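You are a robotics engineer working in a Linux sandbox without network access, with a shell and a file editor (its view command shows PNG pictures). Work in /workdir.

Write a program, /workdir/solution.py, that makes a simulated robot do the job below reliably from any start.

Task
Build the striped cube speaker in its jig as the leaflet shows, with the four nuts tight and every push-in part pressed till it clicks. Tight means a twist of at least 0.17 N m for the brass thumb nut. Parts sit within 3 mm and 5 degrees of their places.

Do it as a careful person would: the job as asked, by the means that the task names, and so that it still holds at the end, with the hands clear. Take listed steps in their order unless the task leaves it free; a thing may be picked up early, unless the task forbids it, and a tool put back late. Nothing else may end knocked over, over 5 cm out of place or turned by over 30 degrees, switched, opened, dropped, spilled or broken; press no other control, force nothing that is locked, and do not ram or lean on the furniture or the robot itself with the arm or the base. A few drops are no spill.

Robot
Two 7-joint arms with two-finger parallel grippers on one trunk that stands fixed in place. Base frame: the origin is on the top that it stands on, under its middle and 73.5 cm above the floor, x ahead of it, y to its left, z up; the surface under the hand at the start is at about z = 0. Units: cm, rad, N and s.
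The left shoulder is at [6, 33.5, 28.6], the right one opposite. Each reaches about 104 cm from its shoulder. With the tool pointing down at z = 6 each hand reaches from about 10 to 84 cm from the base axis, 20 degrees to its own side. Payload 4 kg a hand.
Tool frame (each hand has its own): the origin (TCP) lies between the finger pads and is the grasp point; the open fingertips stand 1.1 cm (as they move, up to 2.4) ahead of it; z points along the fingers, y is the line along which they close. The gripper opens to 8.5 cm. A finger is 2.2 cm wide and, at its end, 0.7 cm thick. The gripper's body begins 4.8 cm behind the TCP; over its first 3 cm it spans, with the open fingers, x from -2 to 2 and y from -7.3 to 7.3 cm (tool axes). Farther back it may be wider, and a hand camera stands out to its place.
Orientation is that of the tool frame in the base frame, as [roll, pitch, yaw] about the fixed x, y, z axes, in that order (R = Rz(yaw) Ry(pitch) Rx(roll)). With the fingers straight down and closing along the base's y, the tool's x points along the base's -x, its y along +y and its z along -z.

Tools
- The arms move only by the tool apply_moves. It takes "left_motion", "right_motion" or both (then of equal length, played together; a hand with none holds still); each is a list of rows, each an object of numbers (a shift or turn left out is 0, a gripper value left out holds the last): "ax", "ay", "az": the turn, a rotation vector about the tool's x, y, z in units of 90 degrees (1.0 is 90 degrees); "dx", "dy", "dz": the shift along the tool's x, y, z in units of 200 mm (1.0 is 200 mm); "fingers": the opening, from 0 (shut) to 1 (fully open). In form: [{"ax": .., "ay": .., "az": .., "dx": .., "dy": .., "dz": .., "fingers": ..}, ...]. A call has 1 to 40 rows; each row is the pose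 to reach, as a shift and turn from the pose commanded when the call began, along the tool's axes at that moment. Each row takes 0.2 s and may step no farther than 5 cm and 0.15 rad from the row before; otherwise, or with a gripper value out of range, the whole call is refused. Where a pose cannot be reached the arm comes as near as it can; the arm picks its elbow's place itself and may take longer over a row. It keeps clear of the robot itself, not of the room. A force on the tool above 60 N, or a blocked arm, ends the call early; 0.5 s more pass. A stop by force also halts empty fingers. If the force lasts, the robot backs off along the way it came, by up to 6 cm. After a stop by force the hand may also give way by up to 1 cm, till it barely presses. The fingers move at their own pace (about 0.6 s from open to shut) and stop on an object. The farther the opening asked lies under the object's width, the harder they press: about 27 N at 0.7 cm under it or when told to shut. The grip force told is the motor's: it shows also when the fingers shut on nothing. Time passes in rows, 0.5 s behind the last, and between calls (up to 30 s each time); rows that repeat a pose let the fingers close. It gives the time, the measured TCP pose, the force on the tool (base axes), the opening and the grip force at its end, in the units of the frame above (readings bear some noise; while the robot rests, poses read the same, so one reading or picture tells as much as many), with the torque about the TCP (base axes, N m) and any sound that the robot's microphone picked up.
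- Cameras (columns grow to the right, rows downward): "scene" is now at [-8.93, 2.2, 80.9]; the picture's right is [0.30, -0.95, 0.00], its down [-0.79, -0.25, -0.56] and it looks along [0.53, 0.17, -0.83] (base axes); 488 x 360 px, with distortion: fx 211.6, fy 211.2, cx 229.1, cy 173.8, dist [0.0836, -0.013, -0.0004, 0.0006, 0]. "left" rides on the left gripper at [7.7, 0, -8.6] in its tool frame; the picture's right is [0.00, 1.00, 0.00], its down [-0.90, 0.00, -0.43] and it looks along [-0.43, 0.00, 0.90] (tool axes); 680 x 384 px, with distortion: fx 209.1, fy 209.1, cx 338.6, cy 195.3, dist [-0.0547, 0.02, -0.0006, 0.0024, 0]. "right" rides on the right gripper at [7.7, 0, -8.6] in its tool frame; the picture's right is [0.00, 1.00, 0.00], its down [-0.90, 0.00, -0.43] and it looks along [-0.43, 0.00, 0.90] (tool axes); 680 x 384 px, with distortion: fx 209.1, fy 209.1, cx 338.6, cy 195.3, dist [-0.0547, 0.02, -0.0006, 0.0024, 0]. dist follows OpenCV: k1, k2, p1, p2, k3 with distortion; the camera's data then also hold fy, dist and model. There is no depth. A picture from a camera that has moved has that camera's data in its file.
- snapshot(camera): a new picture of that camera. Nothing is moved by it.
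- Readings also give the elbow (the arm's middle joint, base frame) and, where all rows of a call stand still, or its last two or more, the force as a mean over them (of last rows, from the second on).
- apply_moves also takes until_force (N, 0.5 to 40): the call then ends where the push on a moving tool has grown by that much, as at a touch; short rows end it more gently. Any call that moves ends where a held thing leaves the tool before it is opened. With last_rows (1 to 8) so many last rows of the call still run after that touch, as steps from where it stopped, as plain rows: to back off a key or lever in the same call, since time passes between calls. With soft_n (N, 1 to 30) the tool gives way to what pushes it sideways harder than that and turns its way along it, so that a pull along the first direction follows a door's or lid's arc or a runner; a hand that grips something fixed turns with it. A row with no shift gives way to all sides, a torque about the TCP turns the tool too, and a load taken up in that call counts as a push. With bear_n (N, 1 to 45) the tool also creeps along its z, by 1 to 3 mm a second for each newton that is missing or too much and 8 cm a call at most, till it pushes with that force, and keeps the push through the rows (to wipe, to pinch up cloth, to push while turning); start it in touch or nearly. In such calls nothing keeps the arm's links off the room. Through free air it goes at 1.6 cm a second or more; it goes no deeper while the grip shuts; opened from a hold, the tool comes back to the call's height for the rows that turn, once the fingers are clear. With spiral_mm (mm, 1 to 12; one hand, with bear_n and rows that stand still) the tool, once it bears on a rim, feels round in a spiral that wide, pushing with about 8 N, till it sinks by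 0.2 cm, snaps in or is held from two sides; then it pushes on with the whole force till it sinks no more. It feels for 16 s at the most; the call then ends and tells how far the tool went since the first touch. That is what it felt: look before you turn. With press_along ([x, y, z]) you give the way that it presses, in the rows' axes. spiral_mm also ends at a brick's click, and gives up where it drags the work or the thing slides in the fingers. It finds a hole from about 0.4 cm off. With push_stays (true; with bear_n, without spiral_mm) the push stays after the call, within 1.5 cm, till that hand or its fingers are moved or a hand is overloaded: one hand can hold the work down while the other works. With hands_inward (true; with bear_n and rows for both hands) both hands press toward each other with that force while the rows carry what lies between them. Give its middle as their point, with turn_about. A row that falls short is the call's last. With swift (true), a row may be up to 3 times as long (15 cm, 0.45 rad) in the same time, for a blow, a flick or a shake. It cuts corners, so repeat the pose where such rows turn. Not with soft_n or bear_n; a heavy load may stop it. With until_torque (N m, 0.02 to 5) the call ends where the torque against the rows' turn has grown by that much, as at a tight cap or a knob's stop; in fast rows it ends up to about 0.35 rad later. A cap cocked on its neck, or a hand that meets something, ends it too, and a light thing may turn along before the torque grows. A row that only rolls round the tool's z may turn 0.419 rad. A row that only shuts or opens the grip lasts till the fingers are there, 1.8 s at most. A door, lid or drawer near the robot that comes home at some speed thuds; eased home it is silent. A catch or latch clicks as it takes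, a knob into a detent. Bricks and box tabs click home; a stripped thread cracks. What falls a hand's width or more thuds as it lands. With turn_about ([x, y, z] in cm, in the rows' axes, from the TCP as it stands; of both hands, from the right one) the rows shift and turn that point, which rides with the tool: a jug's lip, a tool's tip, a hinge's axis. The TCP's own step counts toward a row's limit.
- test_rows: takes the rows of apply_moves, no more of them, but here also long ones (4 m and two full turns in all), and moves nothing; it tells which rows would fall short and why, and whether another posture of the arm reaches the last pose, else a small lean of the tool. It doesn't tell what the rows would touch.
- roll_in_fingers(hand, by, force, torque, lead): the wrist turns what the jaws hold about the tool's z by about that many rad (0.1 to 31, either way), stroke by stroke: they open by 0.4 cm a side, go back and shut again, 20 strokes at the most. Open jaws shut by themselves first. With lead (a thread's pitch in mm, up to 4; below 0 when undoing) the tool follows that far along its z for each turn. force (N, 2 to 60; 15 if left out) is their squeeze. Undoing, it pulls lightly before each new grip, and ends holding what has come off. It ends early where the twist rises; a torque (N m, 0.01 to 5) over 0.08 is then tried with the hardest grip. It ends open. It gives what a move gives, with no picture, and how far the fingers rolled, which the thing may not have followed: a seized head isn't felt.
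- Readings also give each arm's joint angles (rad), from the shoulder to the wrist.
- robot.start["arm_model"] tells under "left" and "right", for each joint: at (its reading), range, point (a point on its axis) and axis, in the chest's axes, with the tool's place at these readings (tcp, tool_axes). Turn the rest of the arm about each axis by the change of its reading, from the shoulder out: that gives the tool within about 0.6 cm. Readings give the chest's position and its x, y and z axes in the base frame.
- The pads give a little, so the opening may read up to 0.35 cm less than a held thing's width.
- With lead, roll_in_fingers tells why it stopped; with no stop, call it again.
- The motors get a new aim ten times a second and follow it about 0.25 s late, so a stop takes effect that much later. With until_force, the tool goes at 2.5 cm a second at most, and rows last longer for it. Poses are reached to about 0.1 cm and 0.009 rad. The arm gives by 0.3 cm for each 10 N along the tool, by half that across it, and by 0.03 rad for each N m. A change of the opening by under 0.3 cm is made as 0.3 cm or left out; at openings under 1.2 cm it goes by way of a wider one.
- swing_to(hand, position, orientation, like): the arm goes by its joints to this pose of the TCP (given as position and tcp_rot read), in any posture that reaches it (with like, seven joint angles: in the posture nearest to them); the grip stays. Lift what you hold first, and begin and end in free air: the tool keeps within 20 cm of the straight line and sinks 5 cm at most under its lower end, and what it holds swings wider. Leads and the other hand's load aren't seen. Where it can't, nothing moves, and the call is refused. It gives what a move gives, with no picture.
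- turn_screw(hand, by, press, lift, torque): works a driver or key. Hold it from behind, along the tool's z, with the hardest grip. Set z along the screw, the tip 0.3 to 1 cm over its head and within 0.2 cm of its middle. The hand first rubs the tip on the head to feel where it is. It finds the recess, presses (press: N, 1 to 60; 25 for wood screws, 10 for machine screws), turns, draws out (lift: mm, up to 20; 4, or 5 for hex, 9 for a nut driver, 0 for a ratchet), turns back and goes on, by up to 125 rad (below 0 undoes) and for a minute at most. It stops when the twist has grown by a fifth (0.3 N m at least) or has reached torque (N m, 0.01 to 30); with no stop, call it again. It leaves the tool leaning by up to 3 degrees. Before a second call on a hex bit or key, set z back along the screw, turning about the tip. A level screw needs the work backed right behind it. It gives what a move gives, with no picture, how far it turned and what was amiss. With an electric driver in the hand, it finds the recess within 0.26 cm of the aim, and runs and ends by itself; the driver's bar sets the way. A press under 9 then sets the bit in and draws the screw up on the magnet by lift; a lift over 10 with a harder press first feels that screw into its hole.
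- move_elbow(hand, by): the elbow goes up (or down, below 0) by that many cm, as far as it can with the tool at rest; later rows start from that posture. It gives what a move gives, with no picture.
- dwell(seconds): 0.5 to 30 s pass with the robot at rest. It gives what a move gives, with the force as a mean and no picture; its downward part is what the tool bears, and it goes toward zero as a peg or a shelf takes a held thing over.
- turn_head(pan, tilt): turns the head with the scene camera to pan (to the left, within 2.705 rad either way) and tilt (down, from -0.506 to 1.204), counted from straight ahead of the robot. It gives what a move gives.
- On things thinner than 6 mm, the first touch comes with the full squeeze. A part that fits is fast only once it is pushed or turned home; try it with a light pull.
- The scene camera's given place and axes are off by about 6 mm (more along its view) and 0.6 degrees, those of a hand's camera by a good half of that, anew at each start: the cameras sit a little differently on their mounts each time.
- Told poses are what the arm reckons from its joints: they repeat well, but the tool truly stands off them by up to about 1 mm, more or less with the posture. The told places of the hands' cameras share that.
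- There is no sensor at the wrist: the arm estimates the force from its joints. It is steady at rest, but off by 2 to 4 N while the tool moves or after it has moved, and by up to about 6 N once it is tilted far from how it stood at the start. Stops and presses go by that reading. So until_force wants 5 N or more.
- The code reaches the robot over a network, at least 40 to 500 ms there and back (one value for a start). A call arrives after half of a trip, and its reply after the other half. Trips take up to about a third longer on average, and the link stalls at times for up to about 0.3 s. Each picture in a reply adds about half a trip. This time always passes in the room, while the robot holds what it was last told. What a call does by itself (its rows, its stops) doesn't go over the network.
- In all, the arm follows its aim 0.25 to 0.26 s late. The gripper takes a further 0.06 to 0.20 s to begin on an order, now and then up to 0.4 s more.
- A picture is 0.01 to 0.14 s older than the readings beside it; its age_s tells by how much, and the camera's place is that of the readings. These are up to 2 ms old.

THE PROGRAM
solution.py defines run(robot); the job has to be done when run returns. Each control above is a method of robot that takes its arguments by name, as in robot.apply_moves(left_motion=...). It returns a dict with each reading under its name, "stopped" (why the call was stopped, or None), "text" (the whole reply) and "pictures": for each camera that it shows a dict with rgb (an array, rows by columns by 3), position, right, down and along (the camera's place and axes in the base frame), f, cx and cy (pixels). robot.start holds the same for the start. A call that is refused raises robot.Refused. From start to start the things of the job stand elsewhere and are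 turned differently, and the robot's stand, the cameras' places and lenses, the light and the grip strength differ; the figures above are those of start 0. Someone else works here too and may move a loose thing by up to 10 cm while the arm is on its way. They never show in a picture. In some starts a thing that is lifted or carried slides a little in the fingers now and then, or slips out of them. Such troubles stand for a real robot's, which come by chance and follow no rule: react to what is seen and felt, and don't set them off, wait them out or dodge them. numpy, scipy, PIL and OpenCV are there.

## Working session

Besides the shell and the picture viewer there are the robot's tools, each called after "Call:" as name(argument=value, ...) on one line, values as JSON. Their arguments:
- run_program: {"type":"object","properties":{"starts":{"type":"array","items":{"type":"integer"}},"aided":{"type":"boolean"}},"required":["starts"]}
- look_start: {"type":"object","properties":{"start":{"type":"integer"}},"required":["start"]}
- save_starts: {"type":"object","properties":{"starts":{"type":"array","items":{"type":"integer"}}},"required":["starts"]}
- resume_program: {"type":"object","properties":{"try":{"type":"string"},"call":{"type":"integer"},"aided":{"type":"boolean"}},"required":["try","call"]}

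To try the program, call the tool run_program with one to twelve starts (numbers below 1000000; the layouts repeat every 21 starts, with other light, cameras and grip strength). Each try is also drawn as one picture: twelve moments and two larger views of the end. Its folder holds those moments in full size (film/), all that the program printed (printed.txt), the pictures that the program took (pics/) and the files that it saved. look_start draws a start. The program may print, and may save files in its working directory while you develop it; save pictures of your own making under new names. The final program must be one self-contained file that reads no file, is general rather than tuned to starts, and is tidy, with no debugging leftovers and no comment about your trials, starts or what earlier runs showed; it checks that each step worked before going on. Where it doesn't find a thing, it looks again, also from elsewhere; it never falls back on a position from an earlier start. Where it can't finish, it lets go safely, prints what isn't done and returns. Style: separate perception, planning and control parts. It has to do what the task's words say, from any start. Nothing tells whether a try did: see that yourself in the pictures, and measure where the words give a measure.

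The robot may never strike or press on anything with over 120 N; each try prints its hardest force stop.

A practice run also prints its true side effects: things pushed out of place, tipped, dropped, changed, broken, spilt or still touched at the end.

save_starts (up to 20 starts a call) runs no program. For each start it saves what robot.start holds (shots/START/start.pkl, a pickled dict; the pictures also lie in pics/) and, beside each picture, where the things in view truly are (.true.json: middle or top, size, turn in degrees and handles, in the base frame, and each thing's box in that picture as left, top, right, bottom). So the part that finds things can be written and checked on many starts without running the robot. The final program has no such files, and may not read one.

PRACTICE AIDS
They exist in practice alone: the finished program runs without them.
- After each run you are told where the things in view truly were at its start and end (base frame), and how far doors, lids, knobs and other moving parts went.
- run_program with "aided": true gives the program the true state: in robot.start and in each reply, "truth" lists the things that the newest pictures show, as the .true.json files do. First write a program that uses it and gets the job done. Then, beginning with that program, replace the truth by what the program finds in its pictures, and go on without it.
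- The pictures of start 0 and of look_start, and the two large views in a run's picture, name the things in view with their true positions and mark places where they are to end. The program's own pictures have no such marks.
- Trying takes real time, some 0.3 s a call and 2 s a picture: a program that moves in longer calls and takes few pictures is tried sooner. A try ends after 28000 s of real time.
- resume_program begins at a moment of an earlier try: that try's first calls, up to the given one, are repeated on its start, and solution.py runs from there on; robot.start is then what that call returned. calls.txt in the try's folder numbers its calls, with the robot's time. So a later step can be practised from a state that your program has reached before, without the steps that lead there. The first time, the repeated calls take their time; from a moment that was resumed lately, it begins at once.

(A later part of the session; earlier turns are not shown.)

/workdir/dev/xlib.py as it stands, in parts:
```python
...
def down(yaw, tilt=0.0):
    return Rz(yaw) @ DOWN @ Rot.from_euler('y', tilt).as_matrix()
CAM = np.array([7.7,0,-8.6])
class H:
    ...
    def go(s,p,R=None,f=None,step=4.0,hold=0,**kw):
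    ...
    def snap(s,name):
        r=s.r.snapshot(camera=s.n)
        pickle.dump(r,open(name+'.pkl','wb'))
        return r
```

View /workdir/dev/v/v2.png

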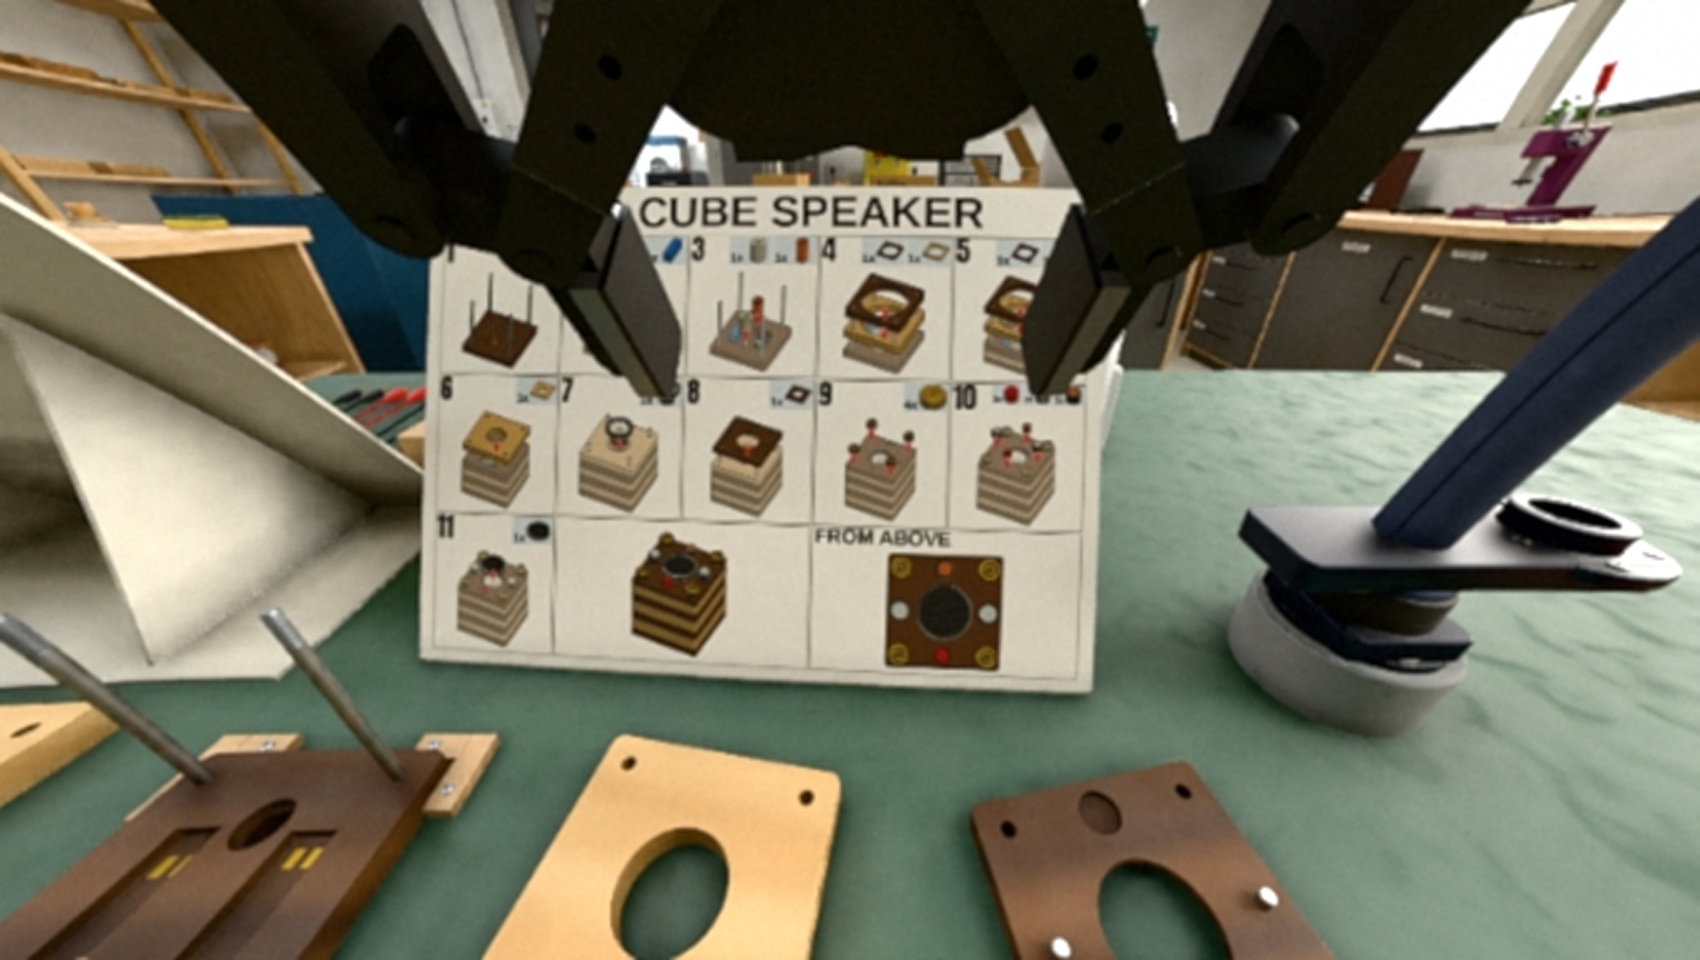

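View /workdir/dev/v/v3.png

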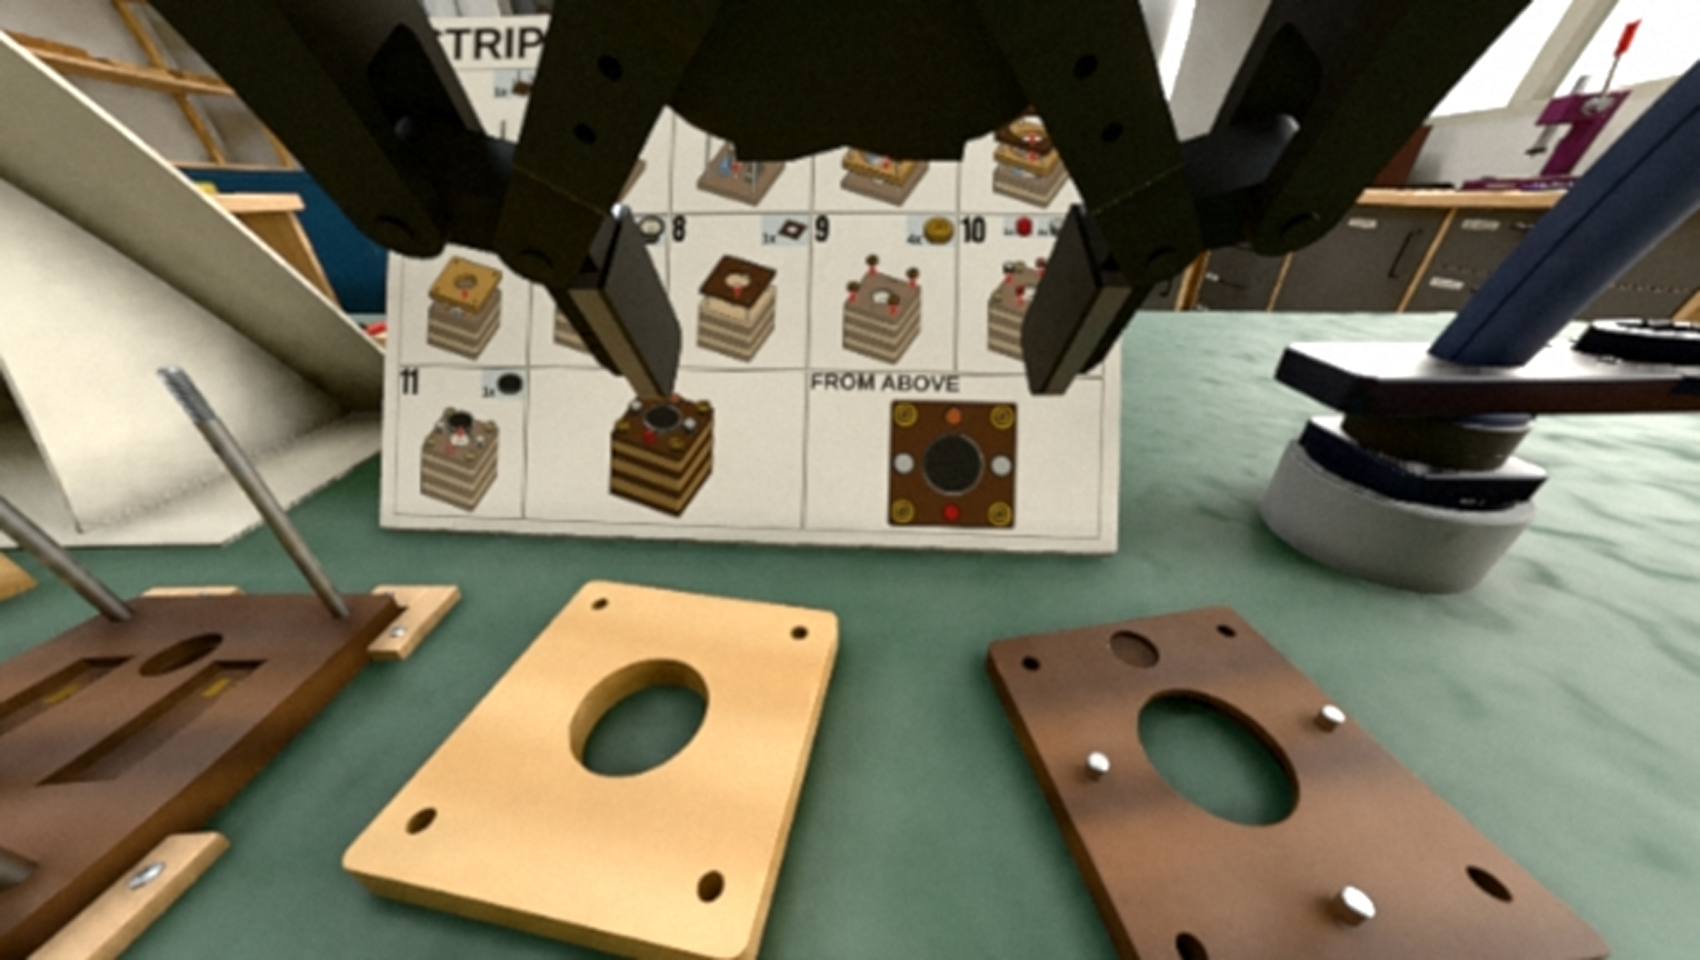

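View /workdir/dev/v/v8.png

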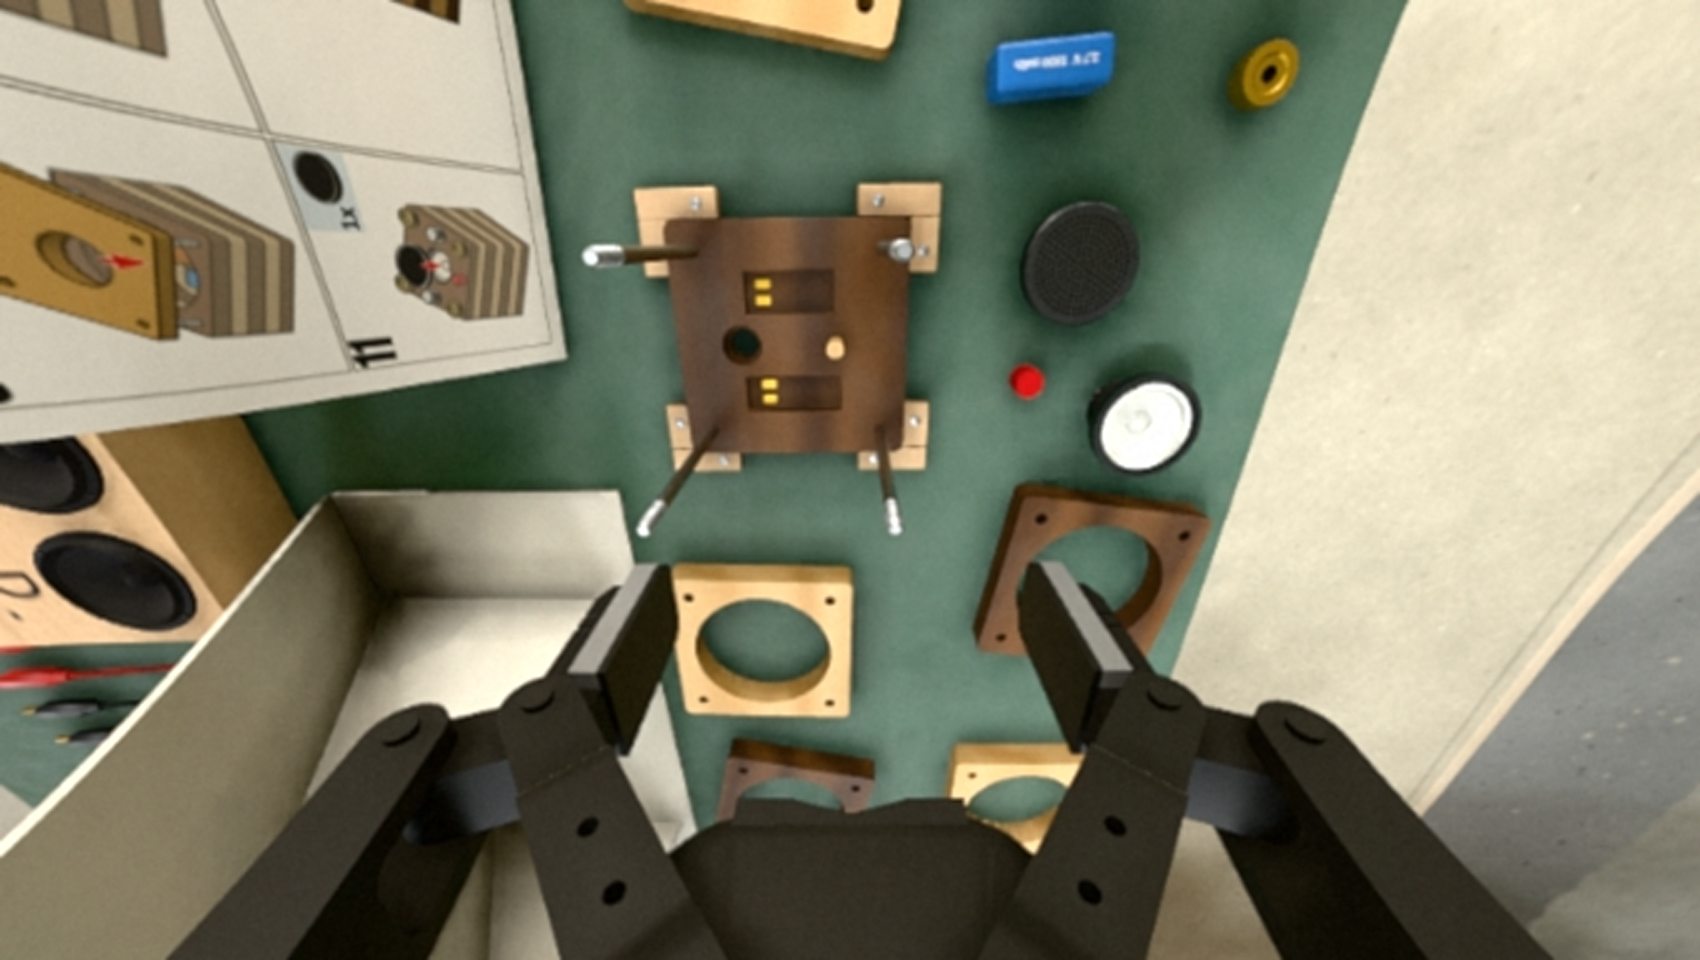

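View /workdir/dev/v/v10.png

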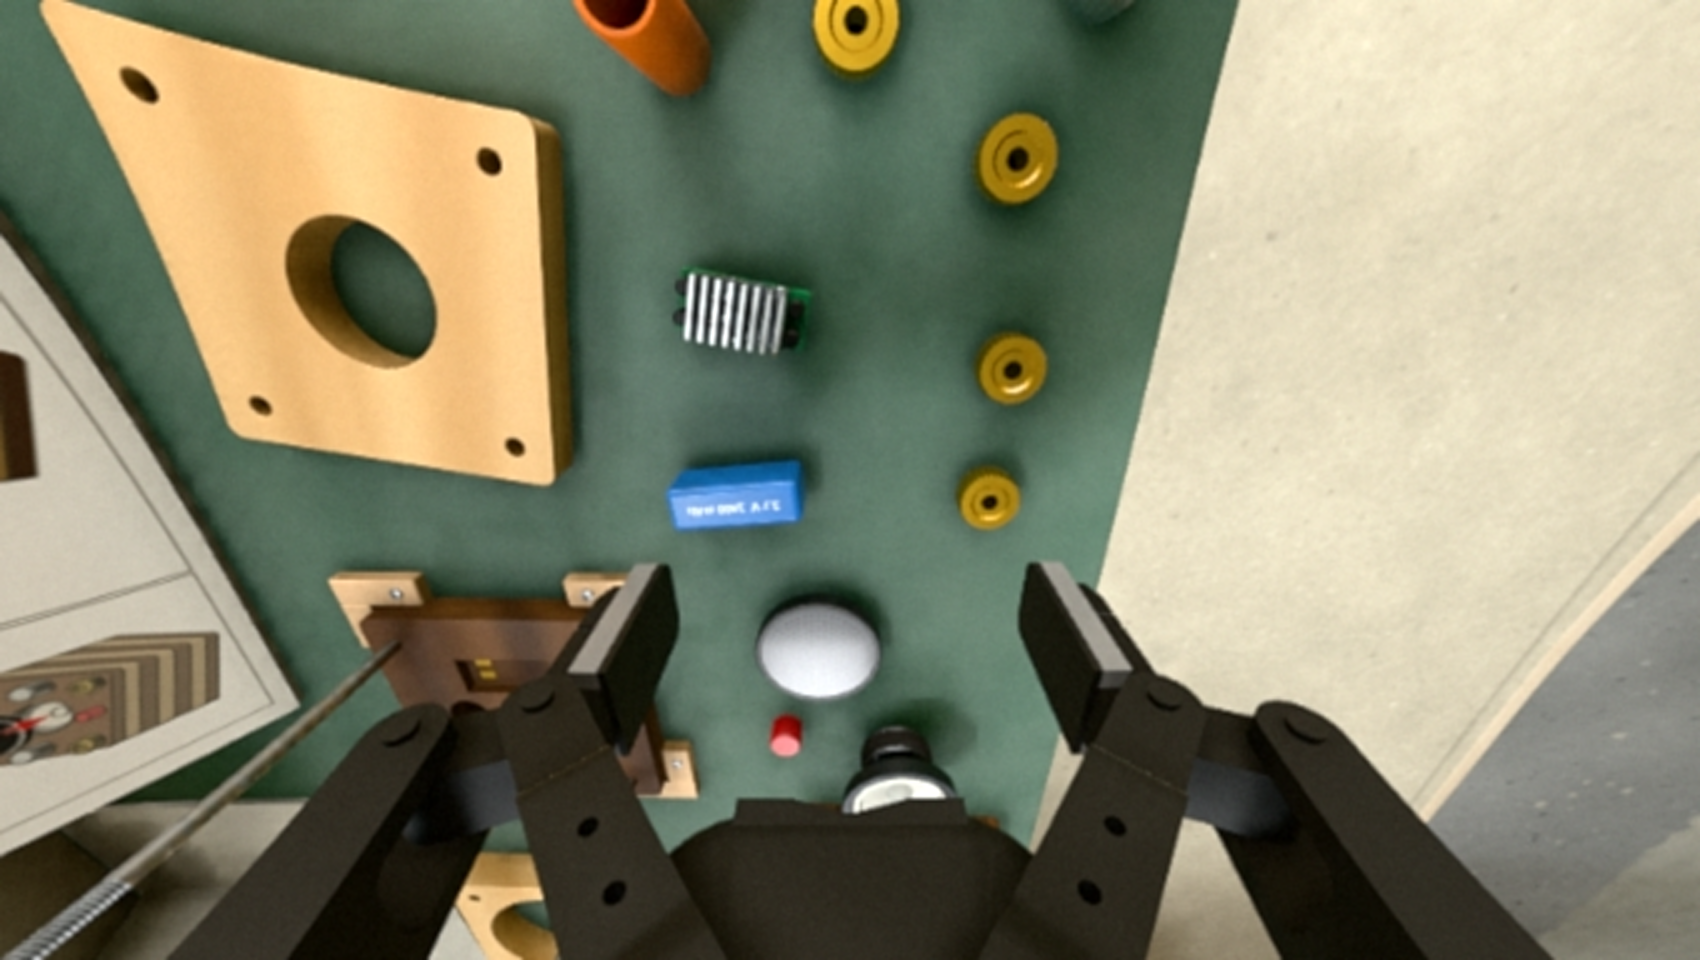

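View /workdir/dev/v/v11.png

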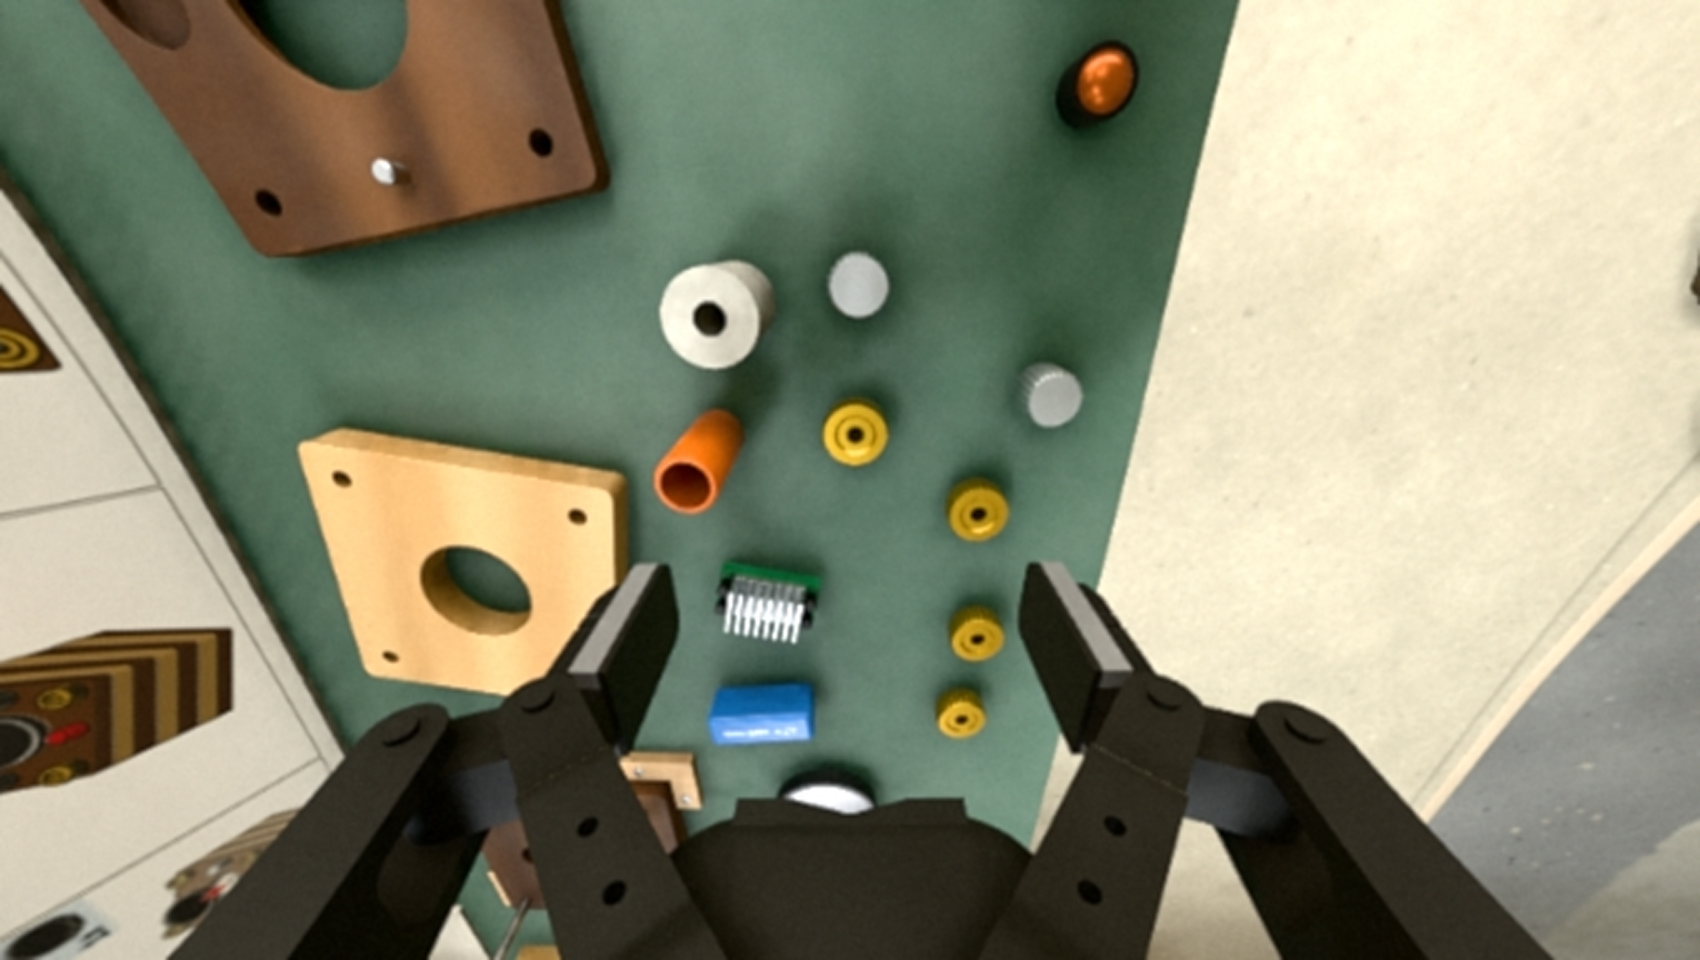

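```bash
cd /workdir; cat > dev/cam.py <<'E'
import numpy as np, cv2, pickle, json
class Cam:
    def __init__(s,p):
        s.rgb=p.get('rgb'); s.c=np.array(p['position'],float)
        R=np.array([p['right'],p['down'],p['along']],float); U,_,V=np.linalg.svd(R); s.R=U@V
        s.K=np.array([[p['f'],0,p['cx']],[0,p['fy'],p['cy']],[0,0,1]]); s.d=np.array(p['dist'],float)
    def proj(s,P):
        P=np.asarray(P,float); q=(P.reshape(-1,3)-s.c)@s.R.T
        z=np.maximum(q[:,2],1e-3); x=q[:,0]/z; y=q[:,1]/z; r2=x*x+y*y; k1,k2,p1,p2,k3=s.d
        g=1+k1*r2+k2*r2*r2+k3*r2**3
        u=x*g+2*p1*x*y+p2*(r2+2*x*x); v=y*g+p1*(r2+2*y*y)+2*p2*x*y
        o=np.stack([u*s.K[0,0]+s.K[0,2],v*s.K[1,1]+s.K[1,2]],-1); o[r2>5]=-1000
        return o.reshape(P.shape[:-1]+(2,))
    def ray(s,uv):
        n=cv2.undistortPointsIter(np.asarray(uv,float).reshape(-1,1,2),s.K,s.d,None,None,(3,50,1e-9)).reshape(-1,2)
        d=np.c_[n,np.ones(len(n))]@s.R; return d/np.linalg.norm(d,axis=1,keepdims=True)
    def onz(s,uv,z):
        d=s.ray(uv); return s.c+d*((z-s.c[2])/d[:,2])[:,None]
    def plane(s,o,a,b,na,nb):
        g=np.asarray(o)+np.arange(na)[None,:,None]*np.asarray(a)+np.arange(nb)[:,None,None]*np.asarray(b)
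        m=s.proj(g).astype(np.float32); return cv2.remap(s.rgb,m[...,0],m[...,1],cv2.INTER_CUBIC)
def tri(cams,uvs):
    A=np.zeros((3,3));b=np.zeros(3)
    for c,uv in zip(cams,uvs):
        d=c.ray([uv])[0];M=np.eye(3)-np.outer(d,d);A+=M;b+=M@c.c
    return np.linalg.solve(A,b)
def load(f,cam='left'): return Cam(pickle.load(open(f,'rb'))['pictures'][cam])
def save(n,im,k=1):
    if k!=1: im=cv2.resize(im,None,fx=k,fy=k,interpolation=cv2.INTER_CUBIC)
    cv2.imwrite(f'/workdir/dev/v/{n}.png',im[...,::-1] if im.ndim==3 else im)
E
cd dev; python3 -c "
from cam import *
a=load('../runs/003_start0/v2.pkl');b=load('../runs/003_start0/v3.pkl')
f=lambda u,v:(679-((u+.5)/2.5-.5),383-((v+.5)/2.5-.5))
print(a.onz([f(421,658),f(1092,691)],0.1))
for p,q in [((421,658),(381,527)),((1092,691),(1116,551)),((818,381),(815,214)),((951,384),(961,214)),((684,378),(671,213)),((812,524),(809,372))]: print(tri([a,b],[f(*p),f(*q)]))
"
```

```text
[[57.34738342 -0.89539186  0.1       ]
 [15.59707572  1.41876174  0.1       ]]
[57.677641   -1.14152303 -0.2093593 ]
[15.66684537  1.46304486  0.1757822 ]
[31.98285722 -8.3989834  15.75470054]
[24.10999264 -7.71654628 15.85392897]
[40.05523144 -8.76660552 15.81841906]
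[32.36913291 -4.74919929  7.92586748]
```

```bash
cd /workdir/dev; python3 -c "
from cam import *
ims=[]
for s in range(20):
    c=load(f'../shots/{s}/start.pkl','left')
    im=c.plane([5,45,1.0],[0.2,0,0],[0,-0.2,0],530,250).copy()
    for x in range(10,110,10): cv2.line(im,((x-5)*5,0),((x-5)*5,8),(255,0,255),1); cv2.putText(im,str(x),((x-5)*5-8,20),0,.35,(255,0,255))
    cv2.putText(im,str(s),(5,240),0,.7,(255,255,0),2)
    ims.append(im)
save('tops',np.vstack([np.hstack(ims[i:i+4]) for i in range(0,20,4)]))
for s in range(0,20,4):
    p=pickle.load(open(f'../shots/{s}/start.pkl','rb'))['pictures']
    print({k:(v['f'],v['fy'],v['cx'],v['cy'],list(v['dist'])) for k,v in p.items()})
"
```

```text
{'scene': (211.6, 211.2, 229.1, 173.8, [np.float64(0.0836), np.float64(-0.013), np.float64(-0.0004), np.float64(0.0006), np.float64(0.0)]), 'right': (209.1, 209.1, 338.6, 195.3, [np.float64(-0.0547), np.float64(0.02), np.float64(-0.0006), np.float64(0.0024), np.float64(0.0)]), 'left': (209.1, 209.1, 338.6, 195.3, [np.float64(-0.0547), np.float64(0.02), np.float64(-0.0006), np.float64(0.0024), np.float64(0.0)])}
{'scene': (235.1, 234.6, 229.1, 173.8, [np.float64(0.0836), np.float64(-0.013), np.float64(-0.0004), np.float64(0.0006), np.float64(0.0)]), 'right': (209.1, 209.1, 338.6, 195.3, [np.float64(-0.0547), np.float64(0.02), np.float64(-0.0006), np.float64(0.0024), np.float64(0.0)]), 'left': (209.1, 209.1, 338.6, 195.3, [np.float64(-0.0547), np.float64(0.02), np.float64(-0.0006), np.float64(0.0024), np.float64(0.0)])}
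{'scene': (247.3, 246.8, 229.1, 173.8, [np.float64(0.0836), np.float64(-0.013), np.float64(-0.0004), np.float64(0.0006), np.float64(0.0)]), 'right': (209.1, 209.1, 338.6, 195.3, [np.float64(-0.0547), np.float64(0.02), np.float64(-0.0006), np.float64(0.0024), np.float64(0.0)]), 'left': (209.1, 209.1, 338.6, 195.3, [np.float64(-0.0547), np.float64(0.02), np.float64(-0.0006), np.float64(0.0024), np.float64(0.0)])}
{'scene': (208.7, 208.2, 229.1, 173.8, [np.float64(0.0836), np.float64(-0.013), np.float64(-0.0004), np.float64(0.0006), np.float64(0.0)]), 'right': (209.1, 209.1, 338.6, 195.3, [np.float64(-0.0547), np.float64(0.02), np.float64(-0.0006), np.float64(0.0024), np.float64(0.0)]), 'left': (209.1, 209.1, 338.6, 195.3, [np.float64(-0.0547), np.float64(0.02), np.float64(-0.0006), np.float64(0.0024), np.float64(0.0)])}
{'scene': (238.4, 237.9, 229.1, 173.8, [np.float64(0.0836), np.float64(-0.013), np.float64(-0.0004), np.float64(0.0006), np.float64(0.0)]), 'right': (209.1, 209.1, 338.6, 195.3, [np.float64(-0.0547), np.float64(0.02), np.float64(-0.0006), np.float64(0.0024), np.float64(0.0)]), 'left': (209.1, 209.1, 338.6, 195.3, [np.float64(-0.0547), np.float64(0.02), np.float64(-0.0006), np.float64(0.0024), np.float64(0.0)])}
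```

View /workdir/dev/v/tops.png

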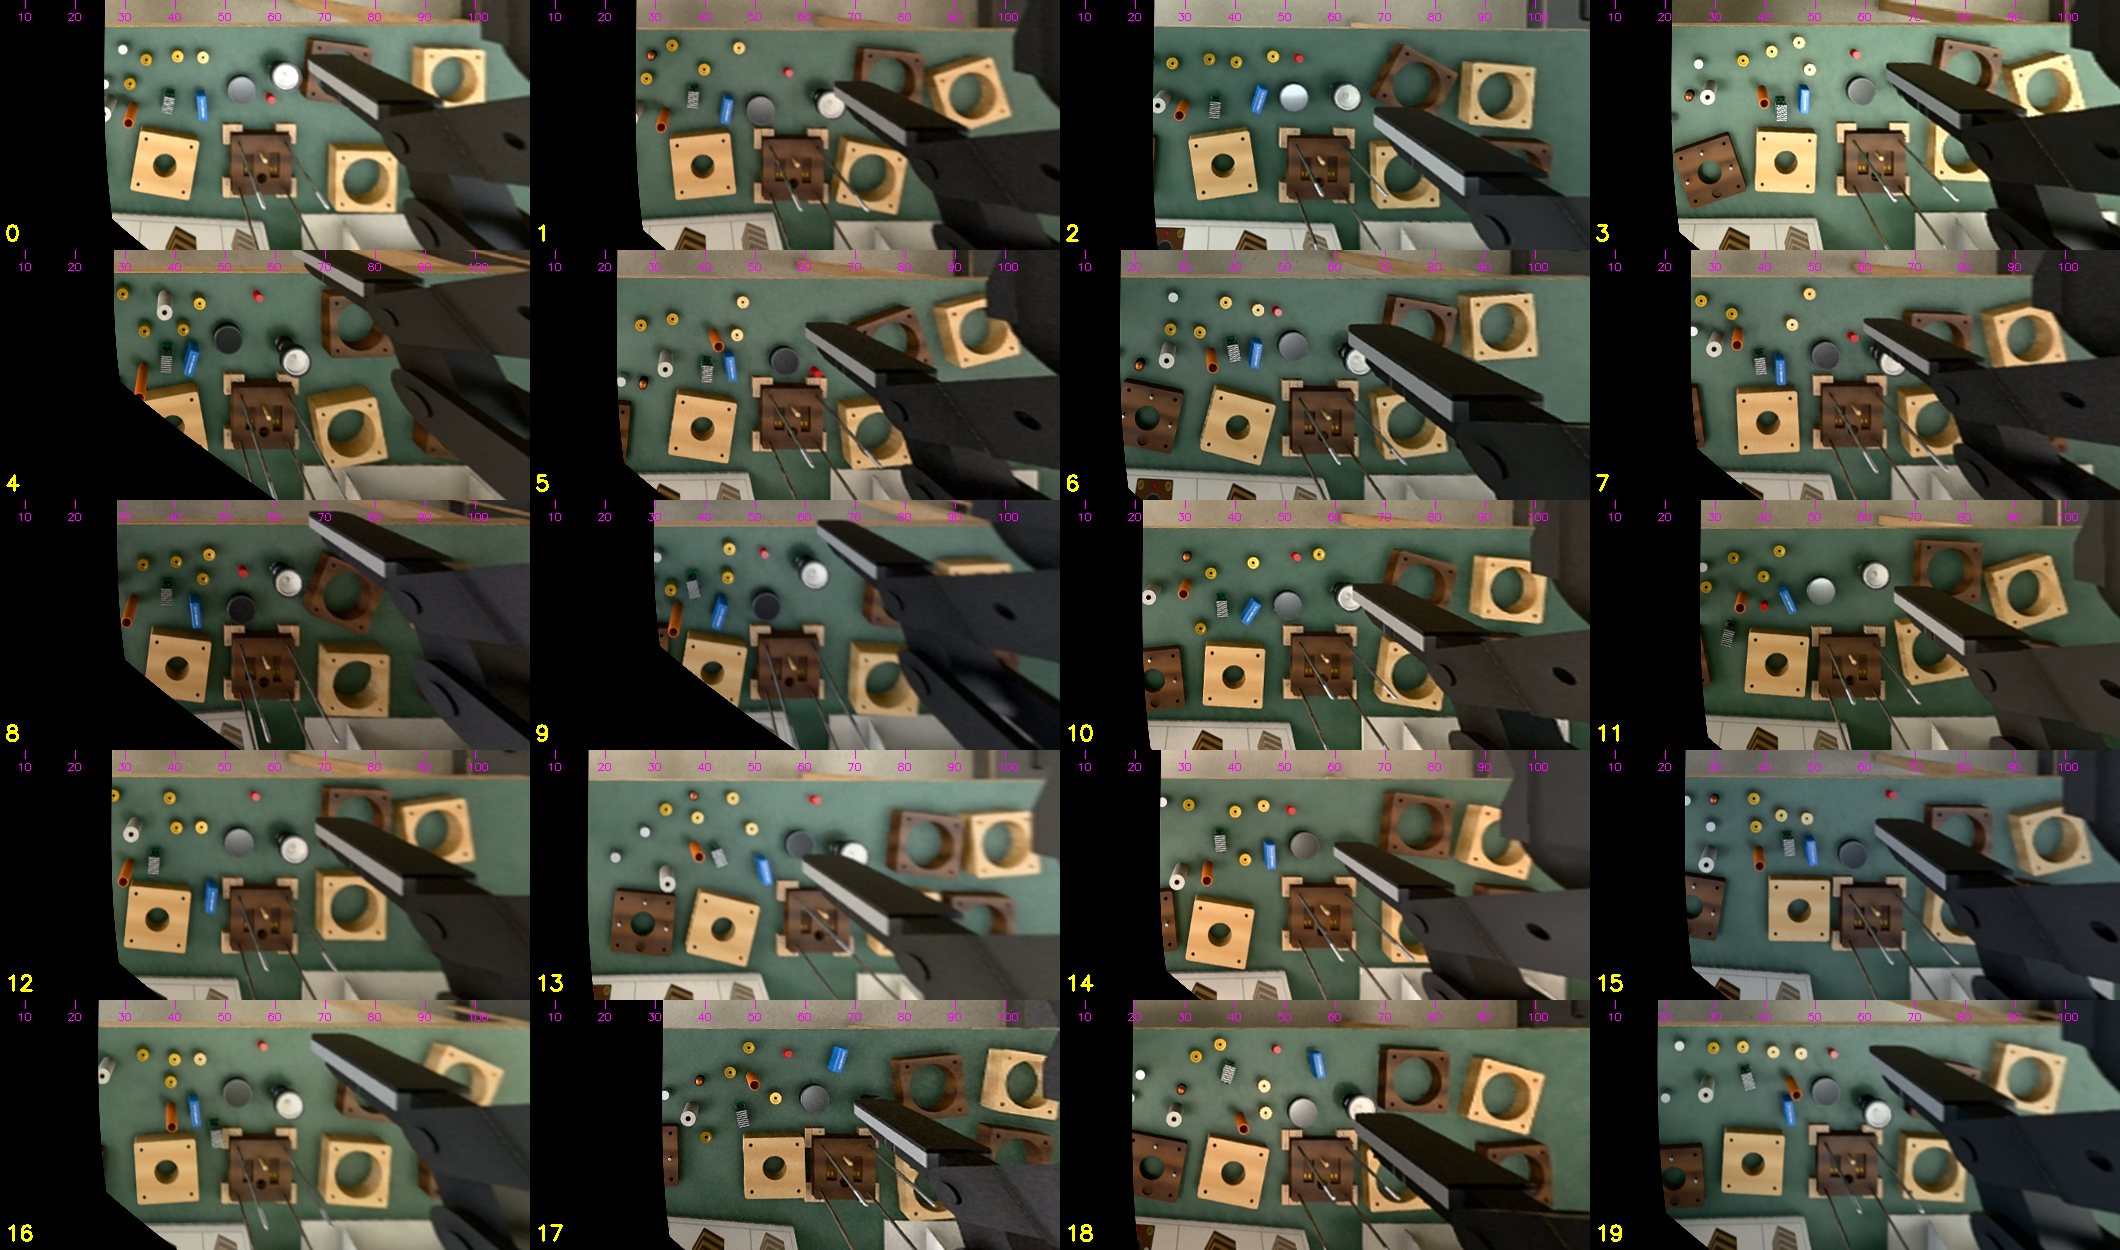

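```bash
cd /workdir; cat > dev/e2.py <<'E'
def run(robot):
    L=H(robot,'left'); Rr=H(robot,'right')
    Rr.go([37,-1.8,42]); r=Rr.go([35,-35,42])
    L.go([40,25,32],down(-np.pi/2))
    R=down(-np.pi/2,-0.6)
    i=0
    def plane_y(x,z): return -0.9+(57.3-x)*0.0555-z*0.563
    for z,xs in ((24,(50,42,34,26)),(16,(26,34,42,50)),(9,(40,30))):
        for x in xs:
            L.go([x,plane_y(x,z)+4.0,z],down(-np.pi/2,-0.5),f=1.0); L.snap(f'l{i}'); i+=1
    L.go([35,15,25]);
    i=0
    def camat(c,yaw,tilt):
        nonlocal i
        R=down(yaw,tilt); L.go(np.array(c)-R@CAM,R); L.snap(f'g{i}'); i+=1
    # jig
    L.go([50,15,25],down(-np.pi/2))
    camat([57,14,25],-np.pi/2,0.3); camat([57,22,24],-np.pi/2,0.0); camat([54,28,22],-np.pi/2,-0.2)
    camat([62,12,25],-np.pi,0.0); camat([57,12,26],-np.pi,0.4); camat([57,9,25],-1.5*np.pi,0.0)
    L.go([57,12,20],down(-np.pi/2)); L.go([57,11.8,9]); L.snap(f'g{i}'); i+=1
    L.go([57,11.8,20]); L.go([57,11.8,20],down(-np.pi)); L.go([57,11.8,9]); L.snap(f'g{i}'); i+=1
    L.go([57,11.8,20]);L.go([57,25,20],down(-np.pi/2))
    for x,y in ((60,28),(53,27),(45,25),(38,25),(31,25),(26,26),(32,33),(22,33),(20,14),(37,12)):
        L.go([x,y,7.0],down(-np.pi/2)); L.snap(f'g{i}'); i+=1
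    L.go([37,25,15])
    for x in (24,32,42,54,62):
        camat([x,44,9],-np.pi/2,-0.75)
    L.go([62,30,20],down(-np.pi/2))
    L.go([72,30,10],down(-np.pi/2)); L.snap(f'g{i}'); i+=1
    L.go([72,30,15],down(-np.pi)); L.snap(f'g{i}'); i+=1
    L.go([88,22,15],down(-np.pi,0.7)); L.snap(f'g{i}'); i+=1
    L.go([95,22,10],down(-np.pi,0.8)); L.snap(f'g{i}'); i+=1
    L.go([60,30,25],down(-np.pi))
E
cat dev/xlib.py dev/e2.py > solution.py
```

```text
(no output)
```

Call:
run_program(starts=[0])

```text
start 0: the program ran to its end; ended at 96 s after 87 calls; force stops 0; side effects: none; picture: runs/004_start0/film.png
truly, at the start (base frame, cm): felt damper middle [26.2, 24.1, 2.0], turned -178.0 degrees; birch ring middle [95.4, 29.0, 1.0], turned 178.0 degrees; walnut ring middle [72.5, 30.3, 1.0], turned 172.0 degrees; birch ring middle [77.6, 8.9, 1.0], turned 178.0 degrees; walnut ring middle [95.5, 9.7, 1.0], turned 166.0 degrees; birch driver board middle [37.6, 12.0, 0.8], turned 170.0 degrees; white cone driver middle [61.0, 30.5, 1.8], turned 176.0 degrees; walnut front plate middle [17.6, 13.5, 1.0], turned -171.0 degrees; battery pack middle [45.1, 23.8, 1.1], turned -175.0 degrees; amplifier module middle [38.3, 24.5, 1.1], turned 168.0 degrees; port tube middle [31.0, 23.0, 2.4], turned 175.0 degrees; brass thumb nut middle [45.4, 33.5, 0.7], turned 152.0 degrees; brass thumb nut middle [40.3, 33.7, 0.7], turned -179.0 degrees; brass thumb nut middle [34.0, 33.1, 0.7], turned -164.0 degrees; brass thumb nut middle [30.6, 28.3, 0.7], turned -175.0 degrees; copper dome tweeter middle [20.0, 35.3, 0.9], turned -158.0 degrees
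truly, at the end (base frame, cm): felt damper middle [26.2, 24.1, 2.0], turned -178.0 degrees; birch ring middle [95.4, 29.0, 1.0], turned 178.0 degrees; walnut ring middle [72.5, 30.3, 1.0], turned 172.0 degrees; birch ring middle [77.6, 8.9, 1.0], turned 178.0 degrees; walnut ring middle [95.5, 9.7, 1.0], turned 166.0 degrees; birch driver board middle [37.6, 12.0, 0.8], turned 170.0 degrees; white cone driver middle [61.0, 30.5, 1.8], turned 176.0 degrees; walnut front plate middle [17.6, 13.5, 1.0], turned -171.0 degrees; battery pack middle [45.1, 23.8, 1.1], turned -175.0 degrees; amplifier module middle [38.3, 24.5, 1.1], turned 168.0 degrees; port tube middle [31.0, 23.0, 2.4], turned 175.0 degrees; brass thumb nut middle [45.4, 33.5, 0.7], turned 152.0 degrees; brass thumb nut middle [40.3, 33.7, 0.7], turned -179.0 degrees; brass thumb nut middle [34.0, 33.1, 0.7], turned -164.0 degrees; brass thumb nut middle [30.6, 28.3, 0.7], turned -175.0 degrees; copper dome tweeter middle [20.0, 35.3, 0.9], turned -158.0 degrees
.789] [1.5, -0.2, -0.1] 69.0 []
go [26. 26.  7.] -> [26.13 26.12  7.14] [-3.138, -0.003, 1.565] None [-0.572, 0.953, -1.504, 2.532, 1.227, 1.042, 2.875] [0.4, -0.5, -1.0] 72.1 []
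go [32. 33.  7.] -> [32.11 33.14  7.06] [-3.138, 0.005, 1.565] None [-0.785, 1.539, -1.936, 2.393, 1.274, 1.787, 3.07] [0.2, -0.5, 0.7] 74.2 []
go [22. 33.  7.] -> [27.52 33.22  7.08] [-3.14, -0.004, 1.566] None [-0.846, 1.307, -1.803, 2.529, 1.23, 1.489, 3.019] [0.2, 0.0, -0.4] 76.1 []
go [20. 14.  7.] -> [27.29 32.12  7.16] [-3.14, -0.002, 1.566] None [-0.841, 1.138, -1.667, 2.534, 1.237, 1.274, 3.056] [-0.5, 0.4, -1.2] 77.8 []
go [37. 12.  7.] -> [37.05 12.01  6.96] [-3.136, -0.001, 1.574] None [-0.202, 1.166, -1.461, 2.039, 1.243, 1.3, 2.941] [0.6, 1.0, -0.8] 80.2 []
go [37 25 15] -> [37.08 25.05 14.93] [-3.138, 0.004, 1.573] None [-0.557, 1.332, -1.965, 2.114, 1.152, 1.766, 3.063] [-0.4, -1.7, -0.9] 82.2 []
go [24.   32.5   7.96] -> [27.85 30.17 10.08] [-3.139, 0.53, 1.579] None [-0.831, 2.039, -2.634, 2.447, 1.016, 2.051, 3.065] [3.2, -2.7, 1.5] 83.9 []
go [32.   32.5   7.96] -> [27.87 30.16 10.11] [-3.136, 0.527, 1.578] None [-0.829, 2.035, -2.632, 2.445, 1.016, 2.051, 3.063] [3.0, -2.7, 1.3] 85.1 []
go [42.   32.5   7.96] -> [27.97 30.11 10.09] [-3.136, 0.527, 1.578] None [-0.826, 2.035, -2.63, 2.442, 1.021, 2.051, 3.065] [2.0, -2.0, 0.3] 86.3 []
go [54.   32.5   7.96] -> [28.06 30.09 10.15] [-3.136, 0.527, 1.578] None [-0.824, 2.033, -2.63, 2.44, 1.023, 2.051, 3.065] [2.2, -1.7, -0.3] 87.5 []
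go [62.   32.5   7.96] -> [28.18 29.99 10.13] [-3.137, 0.527, 1.586] None [-0.822, 2.033, -2.628, 2.442, 1.028, 2.049, 3.058] [1.9, -1.1, -0.7] 88.7 []
go [62 30 20] -> [29.03 29.87 10.54] [-3.14, 0.508, 1.585] None [-0.799, 2.007, -2.615, 2.424, 1.047, 2.053, 3.051] [1.0, -0.9, -0.8] 89.9 []
go [72 30 10] -> [29.48 29.77 10.5 ] [-3.14, 0.508, 1.585] None [-0.792, 2.012, -2.613, 2.412, 1.061, 2.059, 3.061] [0.1, -1.1, 0.5] 90.8 []
go [72 30 15] -> [29.59 29.75 10.63] [-3.138, 0.499, 1.587] None [-0.785, 2.0, -2.606, 2.41, 1.063, 2.058, 3.053] [0.8, -1.1, -0.4] 92.1 []
go [88 22 15] -> [29.71 29.69 10.62] [3.135, 0.495, 1.581] None [-0.782, 1.998, -2.606, 2.414, 1.068, 2.056, 3.053] [0.9, -1.1, -0.1] 93.3 []
go [95 22 10] -> [29.95 29.53 10.72] [3.138, 0.489, 1.574] None [-0.77, 1.99, -2.599, 2.403, 1.072, 2.059, 3.056] [1.3, -0.4, -0.1] 94.5 []
go [60 30 25] -> [30.05 29.49 10.84] [3.128, 0.485, 1.569] None [-0.766, 1.983, -2.601, 2.409, 1.075, 2.058, 3.053] [1.7, -0.6, 0.0] 95.7 []
```

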